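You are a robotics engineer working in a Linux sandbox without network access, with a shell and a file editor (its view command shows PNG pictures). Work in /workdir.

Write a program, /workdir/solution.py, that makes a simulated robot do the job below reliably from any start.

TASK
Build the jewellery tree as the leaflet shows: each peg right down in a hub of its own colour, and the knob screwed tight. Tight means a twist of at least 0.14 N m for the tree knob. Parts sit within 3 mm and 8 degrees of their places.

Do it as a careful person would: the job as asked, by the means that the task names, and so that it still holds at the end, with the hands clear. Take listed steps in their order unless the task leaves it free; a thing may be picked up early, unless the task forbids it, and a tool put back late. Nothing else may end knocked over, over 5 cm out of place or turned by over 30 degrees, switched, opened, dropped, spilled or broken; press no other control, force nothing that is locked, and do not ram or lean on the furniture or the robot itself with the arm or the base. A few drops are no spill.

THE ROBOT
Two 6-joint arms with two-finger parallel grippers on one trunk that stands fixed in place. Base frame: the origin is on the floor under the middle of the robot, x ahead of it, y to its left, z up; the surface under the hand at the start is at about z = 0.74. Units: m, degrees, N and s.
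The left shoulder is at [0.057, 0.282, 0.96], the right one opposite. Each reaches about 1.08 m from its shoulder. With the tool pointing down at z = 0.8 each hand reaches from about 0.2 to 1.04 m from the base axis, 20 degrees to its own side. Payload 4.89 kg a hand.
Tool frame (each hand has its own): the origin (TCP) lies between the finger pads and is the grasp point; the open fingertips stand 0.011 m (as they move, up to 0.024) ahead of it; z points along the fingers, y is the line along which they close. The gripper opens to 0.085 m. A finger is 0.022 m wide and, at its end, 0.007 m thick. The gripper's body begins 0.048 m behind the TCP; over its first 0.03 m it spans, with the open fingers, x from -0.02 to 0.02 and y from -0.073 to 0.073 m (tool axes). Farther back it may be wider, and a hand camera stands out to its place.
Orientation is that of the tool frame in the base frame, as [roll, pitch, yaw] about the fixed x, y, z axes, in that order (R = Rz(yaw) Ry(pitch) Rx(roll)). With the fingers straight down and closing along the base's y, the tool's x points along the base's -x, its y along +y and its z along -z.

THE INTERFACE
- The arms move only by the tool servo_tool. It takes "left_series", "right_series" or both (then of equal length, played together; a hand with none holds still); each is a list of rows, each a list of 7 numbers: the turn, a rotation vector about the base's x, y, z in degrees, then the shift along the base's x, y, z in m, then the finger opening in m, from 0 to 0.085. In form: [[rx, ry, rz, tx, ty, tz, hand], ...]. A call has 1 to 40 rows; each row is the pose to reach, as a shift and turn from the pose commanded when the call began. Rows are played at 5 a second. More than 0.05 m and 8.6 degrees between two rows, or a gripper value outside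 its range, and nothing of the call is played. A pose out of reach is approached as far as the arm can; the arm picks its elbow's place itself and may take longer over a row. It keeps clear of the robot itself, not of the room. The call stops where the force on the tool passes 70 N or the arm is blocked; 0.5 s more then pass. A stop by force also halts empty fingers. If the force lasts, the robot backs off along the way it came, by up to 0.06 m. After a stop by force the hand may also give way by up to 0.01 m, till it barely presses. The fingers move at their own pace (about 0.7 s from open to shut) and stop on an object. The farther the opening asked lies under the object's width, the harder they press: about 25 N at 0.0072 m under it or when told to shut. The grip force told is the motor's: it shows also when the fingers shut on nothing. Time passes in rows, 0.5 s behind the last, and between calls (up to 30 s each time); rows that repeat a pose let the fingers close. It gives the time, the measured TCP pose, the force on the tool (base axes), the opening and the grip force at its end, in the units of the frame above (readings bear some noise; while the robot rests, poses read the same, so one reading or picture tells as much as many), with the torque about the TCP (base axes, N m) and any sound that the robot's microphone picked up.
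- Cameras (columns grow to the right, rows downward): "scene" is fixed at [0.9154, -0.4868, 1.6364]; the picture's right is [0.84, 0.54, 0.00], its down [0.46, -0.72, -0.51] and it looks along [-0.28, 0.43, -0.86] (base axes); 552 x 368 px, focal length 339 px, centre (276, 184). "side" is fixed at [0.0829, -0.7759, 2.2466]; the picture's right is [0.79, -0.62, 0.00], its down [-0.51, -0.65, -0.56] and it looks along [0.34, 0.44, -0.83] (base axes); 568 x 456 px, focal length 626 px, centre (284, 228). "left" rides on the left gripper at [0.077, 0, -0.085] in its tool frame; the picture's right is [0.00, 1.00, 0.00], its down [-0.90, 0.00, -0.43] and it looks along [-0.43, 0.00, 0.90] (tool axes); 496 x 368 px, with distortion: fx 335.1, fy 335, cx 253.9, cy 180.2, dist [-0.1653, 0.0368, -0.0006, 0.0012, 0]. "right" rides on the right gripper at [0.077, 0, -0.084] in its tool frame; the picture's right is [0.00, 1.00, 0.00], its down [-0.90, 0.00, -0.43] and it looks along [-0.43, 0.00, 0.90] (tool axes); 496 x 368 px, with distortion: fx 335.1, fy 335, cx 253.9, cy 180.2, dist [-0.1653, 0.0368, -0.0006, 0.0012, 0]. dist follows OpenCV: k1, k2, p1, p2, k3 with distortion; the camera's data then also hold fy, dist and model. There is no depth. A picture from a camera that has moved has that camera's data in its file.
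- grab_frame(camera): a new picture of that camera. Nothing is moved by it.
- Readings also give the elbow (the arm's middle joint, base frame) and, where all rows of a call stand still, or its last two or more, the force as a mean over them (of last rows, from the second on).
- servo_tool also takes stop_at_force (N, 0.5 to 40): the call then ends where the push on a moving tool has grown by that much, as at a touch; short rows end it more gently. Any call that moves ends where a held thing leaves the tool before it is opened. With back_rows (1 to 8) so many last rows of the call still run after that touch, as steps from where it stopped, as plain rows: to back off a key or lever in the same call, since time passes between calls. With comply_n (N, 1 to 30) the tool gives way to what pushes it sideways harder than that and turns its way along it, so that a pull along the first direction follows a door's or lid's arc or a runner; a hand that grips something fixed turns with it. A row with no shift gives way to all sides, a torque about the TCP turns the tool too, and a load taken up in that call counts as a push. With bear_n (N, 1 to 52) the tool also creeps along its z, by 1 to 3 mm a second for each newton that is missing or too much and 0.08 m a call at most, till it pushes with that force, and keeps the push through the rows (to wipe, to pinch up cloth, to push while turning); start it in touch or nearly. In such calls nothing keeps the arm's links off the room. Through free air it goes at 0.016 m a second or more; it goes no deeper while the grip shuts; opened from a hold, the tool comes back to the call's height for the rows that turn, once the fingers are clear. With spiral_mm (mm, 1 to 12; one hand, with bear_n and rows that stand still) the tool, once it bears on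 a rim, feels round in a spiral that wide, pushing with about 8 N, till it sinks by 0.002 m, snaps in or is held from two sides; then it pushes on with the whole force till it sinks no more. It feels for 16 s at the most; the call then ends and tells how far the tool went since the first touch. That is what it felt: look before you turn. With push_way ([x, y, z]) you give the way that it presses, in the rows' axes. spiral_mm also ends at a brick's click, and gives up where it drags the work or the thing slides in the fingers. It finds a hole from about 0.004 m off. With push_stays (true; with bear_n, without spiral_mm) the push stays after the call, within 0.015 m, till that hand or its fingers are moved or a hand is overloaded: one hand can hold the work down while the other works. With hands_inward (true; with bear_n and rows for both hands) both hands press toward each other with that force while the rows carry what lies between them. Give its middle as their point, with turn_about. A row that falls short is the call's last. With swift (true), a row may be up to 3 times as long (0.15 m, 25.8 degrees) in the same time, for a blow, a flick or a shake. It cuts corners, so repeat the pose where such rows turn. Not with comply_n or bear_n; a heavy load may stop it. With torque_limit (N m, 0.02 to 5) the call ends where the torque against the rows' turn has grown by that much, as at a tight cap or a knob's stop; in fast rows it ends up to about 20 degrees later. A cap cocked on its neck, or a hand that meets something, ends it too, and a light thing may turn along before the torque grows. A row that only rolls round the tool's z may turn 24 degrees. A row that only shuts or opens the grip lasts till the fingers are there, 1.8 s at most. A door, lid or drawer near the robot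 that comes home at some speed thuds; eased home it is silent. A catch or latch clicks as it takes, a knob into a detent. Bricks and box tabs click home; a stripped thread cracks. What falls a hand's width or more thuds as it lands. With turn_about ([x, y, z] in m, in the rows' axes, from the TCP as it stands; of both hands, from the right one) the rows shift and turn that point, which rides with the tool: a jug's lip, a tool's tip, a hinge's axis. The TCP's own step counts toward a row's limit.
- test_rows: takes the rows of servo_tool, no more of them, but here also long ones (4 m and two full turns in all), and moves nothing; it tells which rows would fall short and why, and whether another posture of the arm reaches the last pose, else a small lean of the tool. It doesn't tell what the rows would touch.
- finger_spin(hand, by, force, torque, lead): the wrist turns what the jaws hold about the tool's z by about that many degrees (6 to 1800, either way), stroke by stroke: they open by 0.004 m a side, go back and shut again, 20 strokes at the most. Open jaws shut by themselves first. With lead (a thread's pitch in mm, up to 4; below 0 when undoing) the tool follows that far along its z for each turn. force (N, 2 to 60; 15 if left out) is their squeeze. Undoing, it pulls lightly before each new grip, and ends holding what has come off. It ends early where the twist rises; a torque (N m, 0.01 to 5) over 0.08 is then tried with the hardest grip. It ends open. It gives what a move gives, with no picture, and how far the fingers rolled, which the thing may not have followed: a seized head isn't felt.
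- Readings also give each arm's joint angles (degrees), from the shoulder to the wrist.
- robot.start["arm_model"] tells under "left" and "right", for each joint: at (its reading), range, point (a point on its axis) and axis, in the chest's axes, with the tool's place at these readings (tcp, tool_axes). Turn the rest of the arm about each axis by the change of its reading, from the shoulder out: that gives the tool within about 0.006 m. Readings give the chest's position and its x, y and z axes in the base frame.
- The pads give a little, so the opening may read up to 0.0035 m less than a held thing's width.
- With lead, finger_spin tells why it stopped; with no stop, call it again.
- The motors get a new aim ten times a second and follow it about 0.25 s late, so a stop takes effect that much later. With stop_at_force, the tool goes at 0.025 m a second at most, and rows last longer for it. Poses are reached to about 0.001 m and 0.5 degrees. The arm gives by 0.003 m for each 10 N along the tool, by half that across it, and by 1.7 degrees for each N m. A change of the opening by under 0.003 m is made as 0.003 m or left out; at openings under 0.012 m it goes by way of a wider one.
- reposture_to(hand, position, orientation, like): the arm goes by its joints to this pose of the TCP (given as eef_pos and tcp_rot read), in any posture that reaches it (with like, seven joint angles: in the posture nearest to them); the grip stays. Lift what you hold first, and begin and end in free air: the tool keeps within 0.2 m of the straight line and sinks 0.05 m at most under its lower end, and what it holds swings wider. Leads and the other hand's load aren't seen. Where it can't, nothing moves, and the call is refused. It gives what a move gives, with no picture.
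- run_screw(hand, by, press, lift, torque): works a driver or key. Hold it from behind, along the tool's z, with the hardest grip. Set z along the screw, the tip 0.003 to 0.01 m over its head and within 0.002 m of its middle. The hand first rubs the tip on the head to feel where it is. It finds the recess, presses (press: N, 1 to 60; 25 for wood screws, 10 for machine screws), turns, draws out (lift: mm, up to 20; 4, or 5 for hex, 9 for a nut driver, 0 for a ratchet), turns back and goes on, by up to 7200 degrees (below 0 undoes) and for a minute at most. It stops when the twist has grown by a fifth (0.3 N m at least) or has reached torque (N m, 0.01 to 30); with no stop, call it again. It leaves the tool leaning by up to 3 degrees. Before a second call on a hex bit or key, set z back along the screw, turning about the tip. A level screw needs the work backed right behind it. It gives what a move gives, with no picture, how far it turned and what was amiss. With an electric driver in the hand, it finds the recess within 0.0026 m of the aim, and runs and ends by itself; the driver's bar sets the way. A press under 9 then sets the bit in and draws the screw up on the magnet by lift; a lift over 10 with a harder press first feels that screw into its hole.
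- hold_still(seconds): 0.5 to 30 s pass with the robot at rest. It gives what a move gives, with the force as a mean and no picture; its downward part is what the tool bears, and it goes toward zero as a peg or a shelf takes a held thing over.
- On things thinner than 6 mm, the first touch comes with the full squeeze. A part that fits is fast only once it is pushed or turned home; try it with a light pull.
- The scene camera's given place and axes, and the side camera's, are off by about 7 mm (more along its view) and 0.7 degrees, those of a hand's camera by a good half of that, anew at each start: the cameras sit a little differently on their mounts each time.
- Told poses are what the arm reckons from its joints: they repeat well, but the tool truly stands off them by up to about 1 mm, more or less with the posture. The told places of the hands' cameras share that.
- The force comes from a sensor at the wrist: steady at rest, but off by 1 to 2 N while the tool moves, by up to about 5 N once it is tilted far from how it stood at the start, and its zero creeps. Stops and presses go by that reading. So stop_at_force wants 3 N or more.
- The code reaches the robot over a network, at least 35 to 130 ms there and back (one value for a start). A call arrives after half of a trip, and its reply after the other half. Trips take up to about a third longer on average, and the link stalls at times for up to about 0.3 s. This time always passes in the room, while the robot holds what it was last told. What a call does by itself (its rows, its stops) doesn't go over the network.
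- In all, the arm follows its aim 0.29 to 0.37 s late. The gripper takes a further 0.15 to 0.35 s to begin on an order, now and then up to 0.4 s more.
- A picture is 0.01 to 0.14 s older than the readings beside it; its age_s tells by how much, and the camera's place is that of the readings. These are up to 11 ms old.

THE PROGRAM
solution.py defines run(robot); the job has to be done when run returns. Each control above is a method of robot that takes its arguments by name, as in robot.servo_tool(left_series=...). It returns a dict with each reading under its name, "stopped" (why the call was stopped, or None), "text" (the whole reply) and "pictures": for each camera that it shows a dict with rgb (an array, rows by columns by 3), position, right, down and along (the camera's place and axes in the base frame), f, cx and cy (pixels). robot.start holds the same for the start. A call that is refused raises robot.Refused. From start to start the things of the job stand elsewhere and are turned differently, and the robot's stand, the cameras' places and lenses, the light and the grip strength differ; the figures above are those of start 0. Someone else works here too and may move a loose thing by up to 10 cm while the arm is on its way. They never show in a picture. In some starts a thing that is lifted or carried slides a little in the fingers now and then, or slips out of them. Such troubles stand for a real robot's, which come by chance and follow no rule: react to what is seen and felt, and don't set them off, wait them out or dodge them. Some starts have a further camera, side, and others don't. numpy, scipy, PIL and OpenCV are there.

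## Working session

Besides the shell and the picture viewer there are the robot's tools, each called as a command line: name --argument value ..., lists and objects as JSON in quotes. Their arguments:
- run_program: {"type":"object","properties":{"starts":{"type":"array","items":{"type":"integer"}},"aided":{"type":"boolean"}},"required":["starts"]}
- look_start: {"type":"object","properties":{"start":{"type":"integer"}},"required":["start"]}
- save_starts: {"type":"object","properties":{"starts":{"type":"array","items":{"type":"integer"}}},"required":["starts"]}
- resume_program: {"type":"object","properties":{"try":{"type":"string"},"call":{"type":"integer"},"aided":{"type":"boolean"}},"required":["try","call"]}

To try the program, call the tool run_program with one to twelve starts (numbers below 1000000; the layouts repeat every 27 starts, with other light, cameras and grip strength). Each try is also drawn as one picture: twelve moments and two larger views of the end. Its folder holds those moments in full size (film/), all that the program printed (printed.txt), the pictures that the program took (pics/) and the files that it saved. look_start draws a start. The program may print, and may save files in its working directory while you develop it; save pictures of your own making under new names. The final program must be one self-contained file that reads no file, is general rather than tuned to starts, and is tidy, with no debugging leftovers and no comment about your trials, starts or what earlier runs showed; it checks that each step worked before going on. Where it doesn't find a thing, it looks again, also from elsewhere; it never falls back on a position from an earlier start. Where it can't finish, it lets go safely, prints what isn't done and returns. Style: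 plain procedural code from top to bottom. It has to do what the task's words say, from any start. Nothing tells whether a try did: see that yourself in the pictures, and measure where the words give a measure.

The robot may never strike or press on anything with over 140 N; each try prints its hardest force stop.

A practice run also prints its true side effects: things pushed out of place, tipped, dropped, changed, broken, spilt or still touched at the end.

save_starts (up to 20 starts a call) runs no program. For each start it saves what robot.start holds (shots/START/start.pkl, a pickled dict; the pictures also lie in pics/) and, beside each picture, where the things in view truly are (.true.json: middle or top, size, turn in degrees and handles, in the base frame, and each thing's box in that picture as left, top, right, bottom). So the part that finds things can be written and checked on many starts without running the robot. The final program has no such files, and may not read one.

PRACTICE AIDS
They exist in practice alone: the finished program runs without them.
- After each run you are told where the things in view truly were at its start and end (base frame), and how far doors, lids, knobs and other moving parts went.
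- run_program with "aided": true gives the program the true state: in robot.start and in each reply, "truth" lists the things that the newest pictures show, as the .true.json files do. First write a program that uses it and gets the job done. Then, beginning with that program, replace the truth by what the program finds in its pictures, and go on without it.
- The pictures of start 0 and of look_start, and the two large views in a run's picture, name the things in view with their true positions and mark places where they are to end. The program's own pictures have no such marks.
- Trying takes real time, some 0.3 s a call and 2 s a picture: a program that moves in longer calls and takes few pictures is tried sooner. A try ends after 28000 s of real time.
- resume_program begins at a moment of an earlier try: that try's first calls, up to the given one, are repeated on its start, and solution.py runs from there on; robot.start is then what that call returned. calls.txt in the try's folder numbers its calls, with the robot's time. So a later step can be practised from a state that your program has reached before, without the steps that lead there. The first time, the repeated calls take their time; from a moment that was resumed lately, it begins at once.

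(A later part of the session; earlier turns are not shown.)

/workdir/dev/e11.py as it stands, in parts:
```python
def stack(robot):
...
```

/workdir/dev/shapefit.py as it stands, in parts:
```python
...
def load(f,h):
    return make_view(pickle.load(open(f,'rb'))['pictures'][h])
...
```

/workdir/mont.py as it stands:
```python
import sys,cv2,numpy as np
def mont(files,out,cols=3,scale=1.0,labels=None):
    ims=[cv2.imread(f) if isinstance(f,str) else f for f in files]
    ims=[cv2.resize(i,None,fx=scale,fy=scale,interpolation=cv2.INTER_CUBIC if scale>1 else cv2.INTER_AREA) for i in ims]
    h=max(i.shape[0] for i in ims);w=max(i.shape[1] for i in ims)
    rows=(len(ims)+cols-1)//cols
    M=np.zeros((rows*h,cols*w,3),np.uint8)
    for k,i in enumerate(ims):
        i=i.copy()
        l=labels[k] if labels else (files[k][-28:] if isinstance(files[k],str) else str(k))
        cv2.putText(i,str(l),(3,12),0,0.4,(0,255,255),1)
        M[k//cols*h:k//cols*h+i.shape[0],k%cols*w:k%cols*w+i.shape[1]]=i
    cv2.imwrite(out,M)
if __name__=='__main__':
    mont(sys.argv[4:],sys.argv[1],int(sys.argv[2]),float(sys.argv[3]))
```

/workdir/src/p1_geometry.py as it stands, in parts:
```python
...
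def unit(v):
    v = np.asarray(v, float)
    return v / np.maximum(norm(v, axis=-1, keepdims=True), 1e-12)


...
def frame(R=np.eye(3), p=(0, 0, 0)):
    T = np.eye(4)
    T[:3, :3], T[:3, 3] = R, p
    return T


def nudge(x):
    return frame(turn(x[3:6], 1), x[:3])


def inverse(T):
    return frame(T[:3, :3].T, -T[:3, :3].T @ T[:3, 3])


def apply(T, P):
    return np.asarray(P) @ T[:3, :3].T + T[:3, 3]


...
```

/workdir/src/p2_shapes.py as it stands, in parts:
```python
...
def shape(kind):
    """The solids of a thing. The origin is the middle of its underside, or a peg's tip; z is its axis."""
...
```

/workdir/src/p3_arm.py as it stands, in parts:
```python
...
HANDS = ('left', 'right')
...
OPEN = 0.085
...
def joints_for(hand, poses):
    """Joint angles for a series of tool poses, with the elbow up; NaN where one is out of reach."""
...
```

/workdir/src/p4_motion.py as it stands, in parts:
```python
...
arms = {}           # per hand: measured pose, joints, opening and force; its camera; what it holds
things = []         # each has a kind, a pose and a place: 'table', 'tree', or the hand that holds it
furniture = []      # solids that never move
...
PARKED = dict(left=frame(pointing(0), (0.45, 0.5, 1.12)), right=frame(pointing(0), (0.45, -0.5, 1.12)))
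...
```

View /workdir/tmp/a.png

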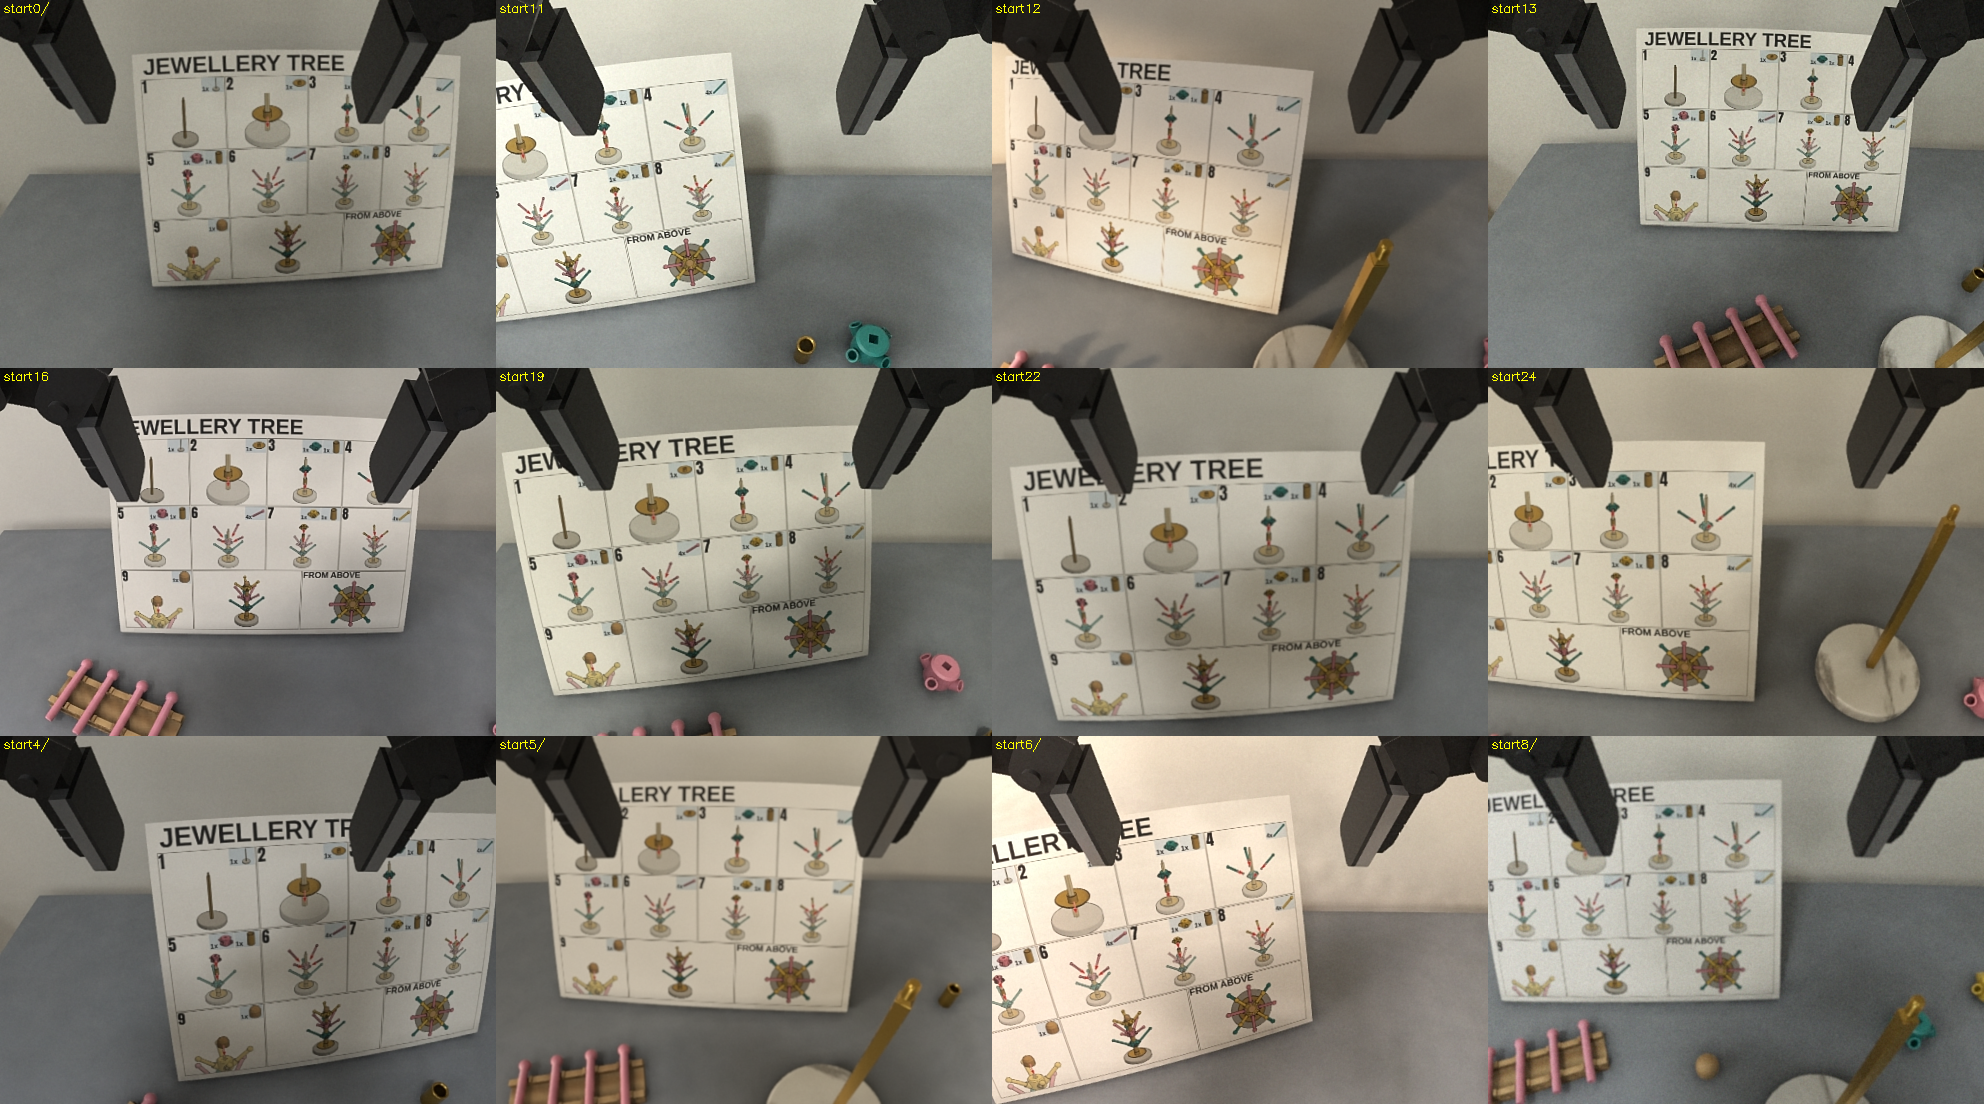

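```bash
cd /workdir/src; cat > p5_pictures.py <<'EOF'
# ---------------------------------------------------------------- pictures

def make_view(hand, picture):
    """A hand camera's picture, with its lens, its told place and its colours relative to the table's."""
    arm = arms[hand]
    axes = Rotation.from_matrix(np.array([picture['right'], picture['down'], picture['along']]).T).as_matrix()
    rgb = cv2.GaussianBlur(np.asarray(picture['rgb'], np.float32), (0, 0), 0.6)
    view = dict(hand=hand, rgb=rgb, told=frame(axes, picture['position']), tool=arm['pose'], gap=round(arm['gap'], 3),
                lens=np.array([[picture['f'], 0, picture['cx']], [0, picture.get('fy', picture['f']), picture['cy']], [0, 0, 1]]),
                dist=np.array(picture.get('dist', np.zeros(5)), float), error=np.zeros(6))
    return view


def camera_of(view):
    return view['told'] @ nudge(arms[view['hand']]['mount error'] + view['error'])


def pixels(view, C):
    """Where points given in the camera's frame show in the picture."""
    x, y = (np.clip(C[..., k] / np.maximum(C[..., 2], 1e-3), -1.5, 1.5) for k in (0, 1))
    k1, k2, p1, p2, k3 = view['dist']
    r2 = x * x + y * y
    gain = 1 + r2 * (k1 + r2 * (k2 + r2 * k3))
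    bent = np.stack([x * gain + 2 * p1 * x * y + p2 * (r2 + 2 * x * x), y * gain + p1 * (r2 + 2 * y * y) + 2 * p2 * x * y], -1)
    return bent * np.diag(view['lens'])[:2] + view['lens'][:2, 2]


def rays(view, uv):
    xy = cv2.undistortPointsIter(np.reshape(uv, (-1, 1, 2)).astype(float), view['lens'], view['dist'], None, None, (3, 20, 1e-6))
    return unit(np.c_[xy.reshape(-1, 2), np.ones(len(xy))])


def in_picture(view, uv, rim=4):
    return ((uv > rim) & (uv < np.array(view['rgb'].shape[1::-1]) - 1 - rim)).all(-1)


def sample(image, uv):
    if image.ndim == 3:
        return np.stack([sample(image[..., k], uv) for k in range(image.shape[2])], -1)
    return map_coordinates(image, uv.reshape(-1, 2)[:, ::-1].T, order=1, mode='nearest').reshape(uv.shape[:-1])


EOF
cd /workdir; cat > dev/load.py <<'EOF'
import glob,pickle,sys,json,time
sys.path.insert(0,'/workdir')
from mont import mont
for f in sorted(glob.glob('/workdir/src/p*.py')): exec(compile(open(f).read(),f,'exec'))
def reset():
    things.clear(); furniture.clear()
    for h in HANDS: arms[h]={'hand':h,'held':None,'opening':OPEN,'gap':OPEN,'mount error':np.zeros(6),'pose':PARKED[h],'joints':joints_for(h,PARKED[h])[0]}
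def load_survey(s):
    reset(); out=[]
    for v in pickle.load(open(glob.glob(f'/workdir/runs/02*_start{s}/survey.pkl')[0],'rb')):
        arms[v['hand']]['pose']=v['tool']; out.append(make_view(v['hand'],v['pic'])); arms[v['hand']]['pose']=PARKED[v['hand']]
    return out
def truth(s):
    T={}
    for f in glob.glob(f'/workdir/shots/{s%27}/pics/*.true.json'):
        for t in json.load(open(f))['things']: T[(t['name'],*t['centre'])]=t
    return list(T.values())
STARTS=sorted(int(d.split('start')[1].split('/')[0]) for d in glob.glob('/workdir/runs/02*/survey.pkl'))
def bgr(v): return np.ascontiguousarray(v['rgb'][:,:,::-1]).astype(np.uint8)
EOF
cat > tmp/t3.py <<'EOF'
exec(open('/workdir/dev/load.py').read())
ims=[]
for s in STARTS:
    V=load_survey(s); line=''
    for k,v in enumerate(V):
        gx,gy=np.meshgrid(np.arange(0.58,.86,.01),np.arange(-.45,.5,.01)); P=np.c_[gx.ravel(),gy.ravel(),0*gx.ravel()+.74]
        uv=pixels(v,apply(inverse(camera_of(v)),P)); g=np.median(sample(v['rgb'],uv[in_picture(v,uv)]),0)
        line+=str(g.round().astype(int))
        if k in(3,6) and s in (0,4,6,12,19,22):
            r=(v['rgb']+8)/(g+8); u=np.log(r[...,0]/r[...,1]); w=np.log(r[...,2]/r[...,1])
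            ims+=[bgr(v),np.clip(np.dstack([128+w*130,np.log(r.mean(2))*100+128,128+u*130]),0,255).astype(np.uint8)]
    print(s,line)
mont(ims,'/workdir/tmp/a.png',4,0.9)
EOF
python3 tmp/t3.py
```

```text
0 [108 108 104][114 114 110][117 117 113][99 97 90][108 110 108][128 124 118][114 111 107][124 121 116][115 111 105]
4 [109 110 110][103 104 104][97 98 98][92 92 89][91 94 94][107 106 105][122 122 122][117 116 115][115 113 113]
5 [102 100  95][106 104  98][94 91 86][86 83 78][-9223372036854775808 -9223372036854775808 -9223372036854775808][103  99  93][110 106 101][109 105  98][114 109 102]
6 [148 139 133][136 129 123][142 132 123][138 128 120][146 142 136][123 125 126][125 127 129][126 128 130][133 135 138]
8 [116 118 116][142 147 148][131 134 131][130 132 126][92 96 95][131 129 126][134 132 130][140 138 136][139 138 135]
11 [135 136 131][140 142 138][148 149 144][135 134 125][132 136 136][125 130 129][124 129 131][115 120 120][128 133 133]
12 [98 94 89][108 105  99][106 104  97][94 92 84][81 79 76][114 116 111][110 112 108][110 111 107][116 116 111]
13 [104 107 103][119 122 120][123 126 122][97 99 94][178 175 164][132 128 122][131 128 123][146 142 133][135 131 124]
16 [104 104 104][121 121 122][109 109 109][99 99 97][104 103 106][107 106 105][108 107 107][108 107 106][113 111 110]
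19 [127 129 124][128 129 123][132 133 127][91 91 85][141 144 138][120 124 122][121 126 125][128 133 132][132 136 133]
22 [101 100  96][99 99 97][102 102  99][97 94 88][103 105 104][108 114 112][111 117 115][112 117 116][117 123 121]
24 [110 105  97][123 119 110][124 119 108][107 102  92][-9223372036854775808 -9223372036854775808 -9223372036854775808][133 128 120][135 131 123][137 133 123][131 126 118]
numpy/_core/fromnumeric.py:3860: RuntimeWarning: Mean of empty slice.
  return _methods._mean(a, axis=axis, dtype=dtype,
numpy/_core/_methods.py:136: RuntimeWarning: invalid value encountered in divide
  ret = um.true_divide(
/workdir/tmp/t3.py:8: RuntimeWarning: invalid value encountered in cast
  line+=str(g.round().astype(int))
```

View /workdir/tmp/a.png

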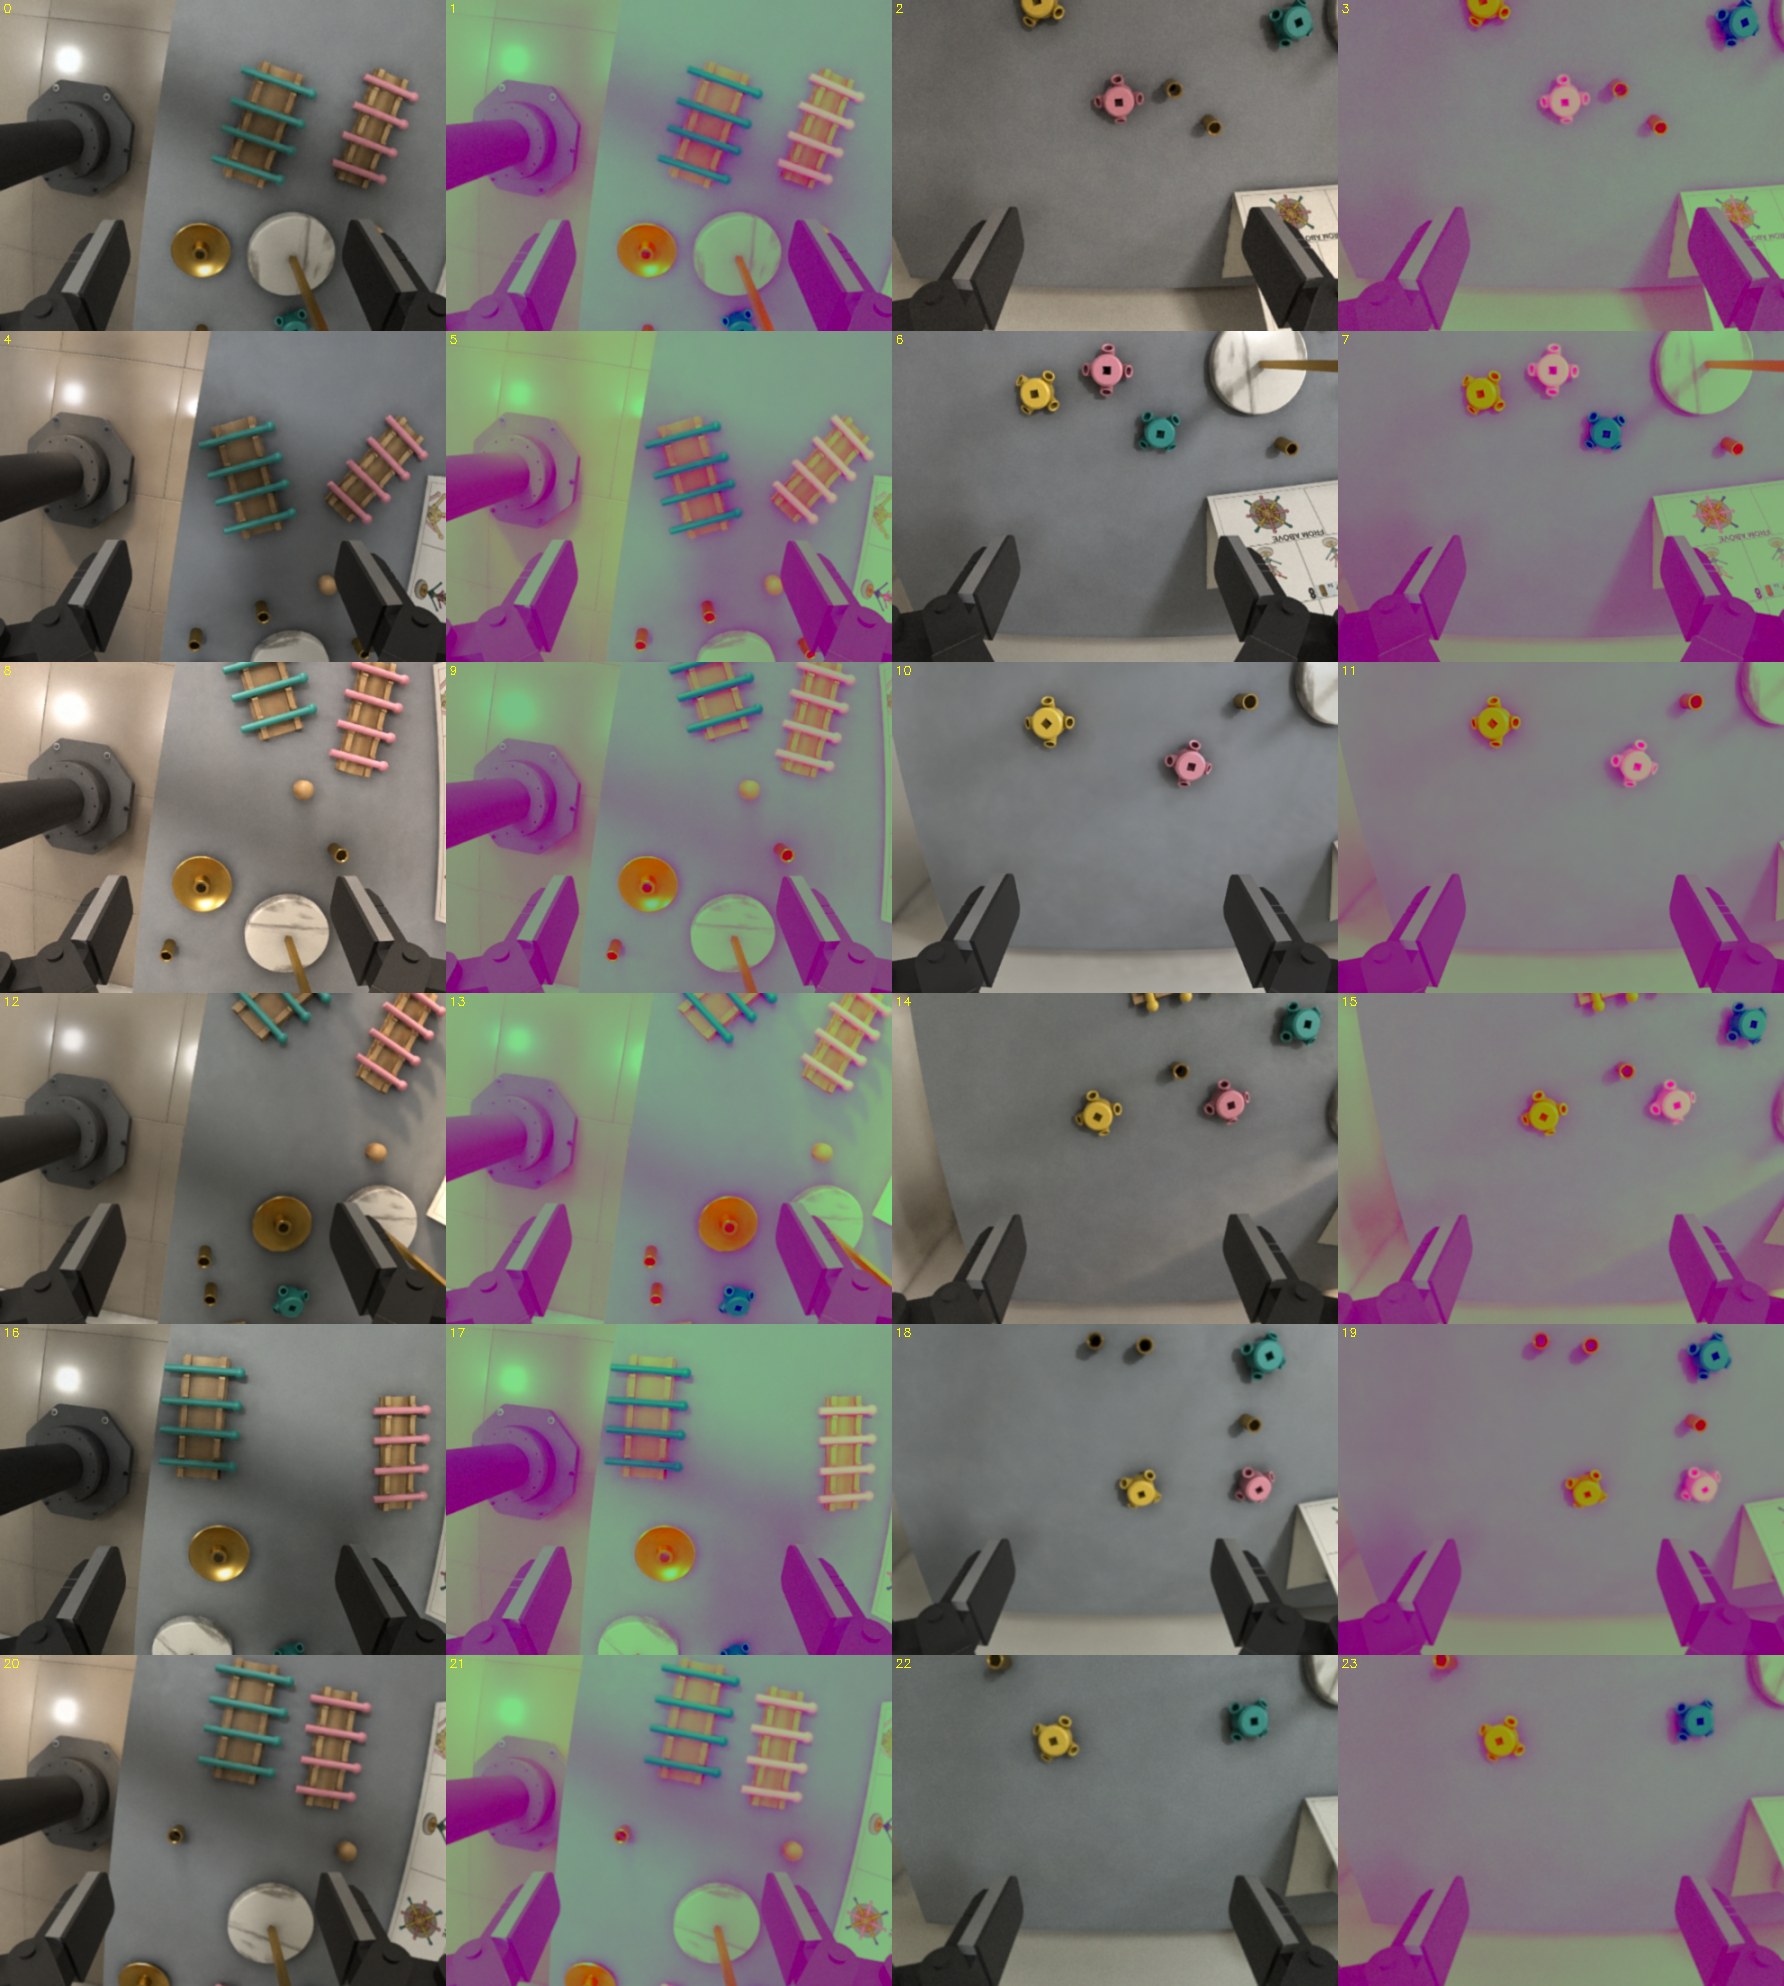

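```bash
cd /workdir; cat > tmp/t4.py <<'EOF'
exec(open('/workdir/dev/load.py').read())
from scipy.ndimage import minimum_filter,maximum_filter
H=0;ims=[]
for s in STARTS:
    V=load_survey(s)
    for k,v in enumerate(V):
        if k==4: continue
        r=v['rgb']+6; c=np.log(r[...,[0,2]]/r[...,1:2]); flat=(maximum_filter(c,(3,3,1))-minimum_filter(c,(3,3,1))).max(2)<0.2
        H=H+np.histogram2d(c[flat][:,1],c[flat][:,0],bins=(480,480),range=((-2,.4),(-1.6,.8)))[0]
im=cv2.applyColorMap(np.clip(np.log1p(H)*45,0,255).astype(np.uint8),cv2.COLORMAP_INFERNO); im=cv2.resize(im,None,fx=2,fy=2)
for k in range(0,960,80):
    im[k,::4]=255; im[::4,k]=255; cv2.putText(im,'%.1f'%(-2+k/400),(0,k+12),0,.4,(0,255,0)); cv2.putText(im,'%.1f'%(-1.6+k/400),(k,955),0,.4,(0,255,0))
cv2.imwrite('/workdir/tmp/a.png',im)
EOF
python3 tmp/t4.py
```

```text
(no output)
```

View /workdir/tmp/a.png

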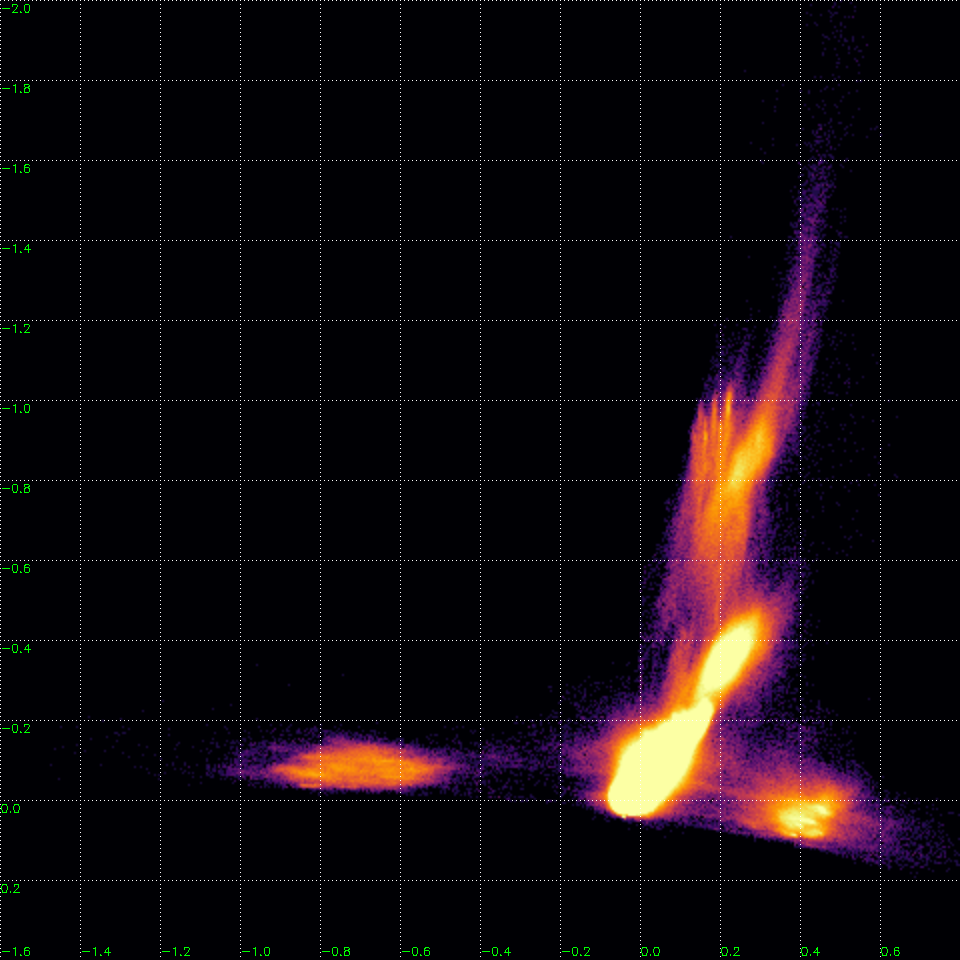

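```bash
cd /workdir && ls -la . src dev && cat src/p1_geometry.py src/p2_shapes.py
```

```text
.:
total 68
drwxr-xr-x  9 agent agent  4096 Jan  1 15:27 .
drwxr-xr-x 22 root  root   4096 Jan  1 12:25 ..
drwxr-xr-x  2 agent agent  4096 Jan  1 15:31 dev
-rw-r--r--  1 agent agent   798 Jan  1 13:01 mont.py
drwxr-xr-x  2 agent agent  4096 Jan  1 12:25 pics
drwxr-xr-x 33 agent agent  4096 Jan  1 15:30 runs
drwxr-xr-x 29 agent agent  4096 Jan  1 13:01 shots
-rw-r--r--  1 agent agent 25998 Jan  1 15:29 solution.py
drwxr-xr-x  2 agent agent  4096 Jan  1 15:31 src
drwxr-xr-x  3 agent agent  4096 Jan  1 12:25 start0
drwxr-xr-x  2 agent agent  4096 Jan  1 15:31 tmp

dev:
total 100
drwxr-xr-x 2 agent agent 4096 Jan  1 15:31 .
drwxr-xr-x 9 agent agent 4096 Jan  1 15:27 ..
-rw-r--r-- 1 agent agent 2781 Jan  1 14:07 base.py
-rw-r--r-- 1 agent agent  577 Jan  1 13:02 e1.py
-rw-r--r-- 1 agent agent 1973 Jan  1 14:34 e10.py
-rw-r--r-- 1 agent agent 4929 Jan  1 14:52 e11.py
-rw-r--r-- 1 agent agent 1307 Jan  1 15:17 e12.py
-rw-r--r-- 1 agent agent  866 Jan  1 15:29 e13.py
-rw-r--r-- 1 agent agent 1615 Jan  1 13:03 e2.py
-rw-r--r-- 1 agent agent 1022 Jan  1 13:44 e3.py
-rw-r--r-- 1 agent agent 1181 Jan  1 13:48 e4.py
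-rw-r--r-- 1 agent agent 1303 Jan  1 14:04 e5.py
-rw-r--r-- 1 agent agent 1693 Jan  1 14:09 e6.py
-rw-r--r-- 1 agent agent  312 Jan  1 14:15 e7.py
-rw-r--r-- 1 agent agent 1457 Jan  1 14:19 e8.py
-rw-r--r-- 1 agent agent 1878 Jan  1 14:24 e9.py
-rw-r--r-- 1 agent agent  959 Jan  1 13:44 handgrid.py
-rw-r--r-- 1 agent agent 1003 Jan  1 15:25 handgrid2.py
-rw-r--r-- 1 agent agent 1034 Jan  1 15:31 load.py
-rw-r--r-- 1 agent agent 5407 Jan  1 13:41 shapefit.py
-rw-r--r-- 1 agent agent 2623 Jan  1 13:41 shapefit2.py
-rw-r--r-- 1 agent agent 7825 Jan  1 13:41 vis.py

src:
total 44
drwxr-xr-x 2 agent agent 4096 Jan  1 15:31 .
drwxr-xr-x 9 agent agent 4096 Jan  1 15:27 ..
-rw-r--r-- 1 agent agent 7831 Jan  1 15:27 p1_geometry.py
-rw-r--r-- 1 agent agent 3529 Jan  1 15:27 p2_shapes.py
-rw-r--r-- 1 agent agent 4865 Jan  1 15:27 p3_arm.py
-rw-r--r-- 1 agent agent 8907 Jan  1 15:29 p4_motion.py
-rw-r--r-- 1 agent agent 1958 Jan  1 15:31 p5_pictures.py
"""Builds the jewellery tree: dish, three tiers of spacer, hub and four pegs, then the knob.

Parts are found by fitting their shapes to the hand cameras' pictures. Every move is planned
against a model of the arm, the hand and the things on the table. Units: m, degrees, N.
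"""
import functools
import itertools
import math

import cv2
import numpy as np
from scipy.ndimage import map_coordinates
from scipy.sparse.csgraph import dijkstra
from scipy.spatial.transform import Rotation

X, Y, Z = np.eye(3)
norm = np.linalg.norm


# ---------------------------------------------------------------- frames and solids

def unit(v):
    v = np.asarray(v, float)
    return v / np.maximum(norm(v, axis=-1, keepdims=True), 1e-12)


def turn(axis, degrees):
    return Rotation.from_rotvec(np.asarray(axis, float) * degrees, degrees=True).as_matrix()


def turn_of(R):
    return Rotation.from_matrix(R).as_rotvec(degrees=True)


def heading(degrees):
    return np.array([math.cos(math.radians(degrees)), math.sin(math.radians(degrees)), 0.0])


def bearing(v):
    return math.degrees(math.atan2(v[1], v[0]))


def frame(R=np.eye(3), p=(0, 0, 0)):
    T = np.eye(4)
    T[:3, :3], T[:3, 3] = R, p
    return T


def nudge(x):
    return frame(turn(x[3:6], 1), x[:3])


def inverse(T):
    return frame(T[:3, :3].T, -T[:3, :3].T @ T[:3, 3])


def apply(T, P):
    return np.asarray(P) @ T[:3, :3].T + T[:3, 3]


def shifted(T, by):
    T = np.array(T)
    T[..., :3, 3] += by
    return T


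def pointing(yaw, pitch=0.0):
    """Tool axes with the fingers down, then swung by pitch toward the heading yaw."""
    return turn(Z, yaw) @ turn(Y, -pitch) @ np.diag([-1.0, 1.0, -1.0])


def cone(a, b, ra, rb=None, rims=(1, 1), sides=8):
    """rims: which end circles show as edges; sides: edge points along each flank."""
    a, b = np.array(a, float), np.array(b, float)
    return dict(form='cone', a=a, b=b, axis=unit(b - a), length=norm(b - a),
                ra=ra, rb=ra if rb is None else rb, rims=rims, sides=sides)


def ball(centre, r):
    return dict(form='ball', a=np.array(centre, float), ra=r)


def block(centre, half, R=np.eye(3)):
    return dict(form='block', a=np.array(centre, float), half=np.array(half, float), R=R)


def ring(centre, axis, r):
    """A circular edge without a body."""
    return dict(form='ring', a=np.array(centre, float), axis=np.array(axis, float), ra=r)


def crease(a, b, points=8):
    """A straight edge without a body."""
    return dict(form='crease', a=np.array(a, float), b=np.array(b, float), sides=points)


def circle(centre, axis, r, points):
    u = unit(np.cross(axis, X if abs(axis[0]) < 0.8 else Y))
    v = np.cross(axis, u)
    angle = np.linspace(0, 2 * np.pi, points, endpoint=False)[:, None]
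    return centre + r * (np.cos(angle) * u + np.sin(angle) * v), np.cos(angle) * v - np.sin(angle) * u


def distance(solids, P):
    """Signed distance from each point to the nearest solid."""
    best = np.full(len(P), np.inf)
    for s in solids:
        o = P - s['a']
        if s['form'] == 'ball':
            best = np.minimum(best, norm(o, axis=1) - s['ra'])
            continue
        if s['form'] == 'block':
            out = np.abs(o @ s['R']) - s['half']
        elif s['form'] == 'cone':
            h = o @ s['axis']
            r = np.sqrt(np.maximum(np.einsum('ij,ij->i', o, o) - h * h, 0))
            out = np.c_[r - np.interp(h, [0, s['length']], [s['ra'], s['rb']]), np.maximum(-h, h - s['length'])]
        else:
            continue
        best = np.minimum(best, norm(np.maximum(out, 0), axis=1) + np.minimum(out.max(1), 0))
    return best


def beads(solids):
    """Rows of x, y, z, radius: balls that fill the solids, with points on their corners and rims."""
    rows = []

    def add(P, r):
        rows.append(np.c_[P, np.broadcast_to(r, len(P))])

    for s in solids:
        if s['form'] == 'ball':
            add([s['a']], s['ra'])
        elif s['form'] == 'block':
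            r = s['half'].min()
            ticks = [np.linspace(r - h, h - r, 1 + math.ceil(2 * (h - r) / max(r, 0.005) - 0.2)) for h in s['half']]
            add(s['a'] + np.array(list(itertools.product(*ticks))) @ s['R'].T, r)
            add(s['a'] + np.array(list(itertools.product(*[(-h, h) for h in s['half']]))) @ s['R'].T, 0.0)
        elif s['form'] == 'cone':
            r = min(s['ra'], s['rb'], s['length'] / 2)
            add(s['a'] + np.outer(np.linspace(r, s['length'] - r, math.ceil(s['length'] / max(r, 0.004))), s['axis']), r)
            for centre, radius in ((s['a'], s['ra']), (s['b'], s['rb'])):
                add(circle(centre, s['axis'], radius, 8 + int(500 * radius))[0], 0.0)
    return np.concatenate(rows)


def ray_depth(solids, eye, dirs, shrink=0.0):
    """How far each ray from the eye runs before it meets a solid."""
    best = np.full(len(dirs), np.inf)
    with np.errstate(divide='ignore', invalid='ignore'):
        for s in solids:
            o = eye - s['a']
            if s['form'] == 'ball':
                m = -dirs @ o
                t = m - np.sqrt(m * m - o @ o + (s['ra'] - shrink) ** 2)
            elif s['form'] == 'block':
                o, d = o @ s['R'], dirs @ s['R']
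                t1, t2 = (shrink - s['half'] - o) / d, (s['half'] - shrink - o) / d
                t = np.minimum(t1, t2).max(1)
                t = np.where(t < np.maximum(t1, t2).min(1), t, np.nan)
            elif s['form'] == 'cone':
                slope = (s['rb'] - s['ra']) / s['length']
                oz, dz = o @ s['axis'], dirs @ s['axis']
                r = s['ra'] - shrink + slope * oz
                A, B, C = 1 - dz * dz * (1 + slope ** 2), dirs @ o - (oz + r * slope) * dz, o @ o - oz * oz - r * r
                root = np.sqrt(B * B - A * C)
                t = np.full(len(dirs), np.nan)
                for q in ((-B - root) / A, (-B + root) / A):
                    t = np.fmin(t, np.where(np.abs(oz + q * dz - s['length'] / 2) < s['length'] / 2 - shrink, q, np.nan))
                for h in (shrink, s['length'] - shrink):
                    q = (h - oz) / dz
                    t = np.fmin(t, np.where(A * q * q + 2 * B * q + C < 0, q, np.nan))
            else:
                continue
            best = np.fmin(best, np.where(t > 0, t, np.nan))
    return best


def contours(solids, eye):
    """Points and tangents of all edges and flanks of the solids as seen from the eye."""
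    parts = []

    def round_edge(centre, axis, r):
        parts.append(circle(centre, axis, r, 24 if r < 0.0095 else 48 if r < 0.03 else 96))

    def straight_edge(a, b, n):
        parts.append((a + np.outer((np.arange(n) + 0.5) / n, b - a), np.tile(unit(b - a), (n, 1))))

    for s in solids:
        o = eye - s['a']
        if s['form'] == 'ring':
            round_edge(s['a'], s['axis'], s['ra'])
        elif s['form'] == 'crease':
            straight_edge(s['a'], s['b'], s['sides'])
        elif s['form'] == 'ball':
            q = s['ra'] ** 2 / (o @ o)
            round_edge(s['a'] + o * q, unit(o), s['ra'] * math.sqrt(max(1 - q, 0)))
        elif s['form'] == 'cone':
            for centre, r, shown in zip((s['a'], s['b']), (s['ra'], s['rb']), s['rims']):
                if shown:
                    round_edge(centre, s['axis'], r)
            h = o @ s['axis']
            radial = o - h * s['axis']
            cos = (s['ra'] + (s['rb'] - s['ra']) * h / s['length']) / max(norm(radial), 1e-9)
            if s['sides'] and abs(cos) < 1:
                sideways = math.sqrt(1 - cos * cos) * np.cross(s['axis'], unit(radial))
                for n in (cos * unit(radial) + sideways, cos * unit(radial) - sideways):
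                    straight_edge(s['a'] + s['ra'] * n, s['b'] + s['rb'] * n, s['sides'])
    return np.concatenate([p for p, _ in parts]), np.concatenate([t for _, t in parts])


# ---------------------------------------------------------------- the kit, as in the leaflet

TABLE = 0.74
TIERS = ('teal', 'pink', 'yellow')
PEG_LENGTH = dict(teal=0.11, pink=0.09, yellow=0.07)
SOCKET_BEARING = dict(teal=45, pink=0, yellow=45)       # from a face of the square bore
SOCKET_MOUTH = np.array([0.0283, 0.0, 0.0212])
SOCKET_RISE = 40.0
SOCKET_DEPTH = 0.0173
PEG_RADIUS, BALL_RADIUS = 0.005, 0.0075
RACK_HEIGHT = 0.019                                     # of a peg's axis on its rack
FOOT_RADIUS, ROD_SHOULDER, ROD_TOP = 0.068, 0.2525, 0.268
HEIGHT = dict(foot=0.022, dish=0.024, spacer=0.036, hub=0.034, knob=0.026)
KNOB_TORQUE = 0.14


def family(kind):
    return kind.split()[-1]


def socket(colour, k):
    """Frame of a hub's socket: the origin in its mouth, z pointing out of it."""
    swing = turn(Z, SOCKET_BEARING[colour] + 90 * k)
    return frame(swing @ turn(Y, 90 - SOCKET_RISE), swing @ SOCKET_MOUTH)


@functools.cache
def shape(kind):
    """The solids of a thing. The origin is the middle of its underside, or a peg's tip; z is its axis."""
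    colour, sort = kind.split()[0], family(kind)
    up = lambda z: (0, 0, z)
    quarters = [turn(Z, 90 * k) for k in range(4)]
    if sort == 'foot':
        a = 0.00485
        solids = [cone(up(0), up(HEIGHT['foot']), FOOT_RADIUS, sides=4),
                  block(up(ROD_SHOULDER / 2), (a, a, ROD_SHOULDER / 2)),
                  cone(up(ROD_SHOULDER), up(ROD_TOP - 0.0005), 0.0038, rims=(0, 1))]
        return solids + [crease(R @ (a, a, 0.03), R @ (a, a, ROD_SHOULDER), 60) for R in quarters]
    if sort == 'dish':
        return [cone(up(0.0005), up(0.0105), 0.02, 0.046, rims=(0, 1), sides=0),
                cone(up(0), up(HEIGHT['dish']), 0.012, rims=(0, 1), sides=6), ring(up(HEIGHT['dish']), Z, 0.0074)]
    if sort == 'spacer':
        return [cone(up(0), up(HEIGHT['spacer']), 0.0103, sides=16),
                ring(up(0), Z, 0.0073), ring(up(HEIGHT['spacer']), Z, 0.0073)]
    if sort == 'knob':
        return [cone(up(0), up(0.016), 0.0138, rims=(1, 0)), ball(up(0.0116), 0.0139)]
    if sort == 'hub':
        top, a = HEIGHT['hub'], 0.0053
        solids = [cone(up(0), up(0.003), 0.017, 0.02, rims=(1, 0), sides=0),
                  cone(up(0.003), up(top - 0.003), 0.02),
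                  cone(up(top - 0.003), up(top), 0.02, 0.017, rims=(0, 1), sides=0)]
        for k, R in enumerate(quarters):
            mouth, axis = socket(colour, k)[:3, 3], socket(colour, k)[:3, 2]
            solids += [cone(mouth - 0.016 * axis, mouth, 0.00815, rims=(0, 1)), ring(mouth, axis, 0.0052)]
            solids += [crease(R @ (a, -0.8 * a, z), R @ (a, 0.8 * a, z), 5) for z in (0, top)]
        return solids
    length = PEG_LENGTH[colour]
    if sort == 'peg':
        return [cone(up(0), up(length - BALL_RADIUS), PEG_RADIUS, rims=(1, 0), sides=24),
                ball(up(length - BALL_RADIUS), BALL_RADIUS)]
    if sort == 'rack':
        rails = [block((side * 0.22 * length, 0, 0.009), (0.0035, 0.082, 0.009)) for side in (-1, 1)]
        return rails + [block(up(0.0025), (0.22 * length + 0.006, 0.082, 0.0025))]


@functools.cache
def shape_beads(kind):
    return beads(shape(kind))


@functools.cache
def bounds(kind):
    """Middle and half sizes of the box round a thing, in its own frame."""
    b = shape_beads(kind)
    low, high = (b[:, :3] - b[:, 3:]).min(0), (b[:, :3] + b[:, 3:]).max(0)
    return (low + high) / 2, (high - low) / 2


def middle(thing):
    return apply(thing['pose'], bounds(thing['kind'])[0])
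```

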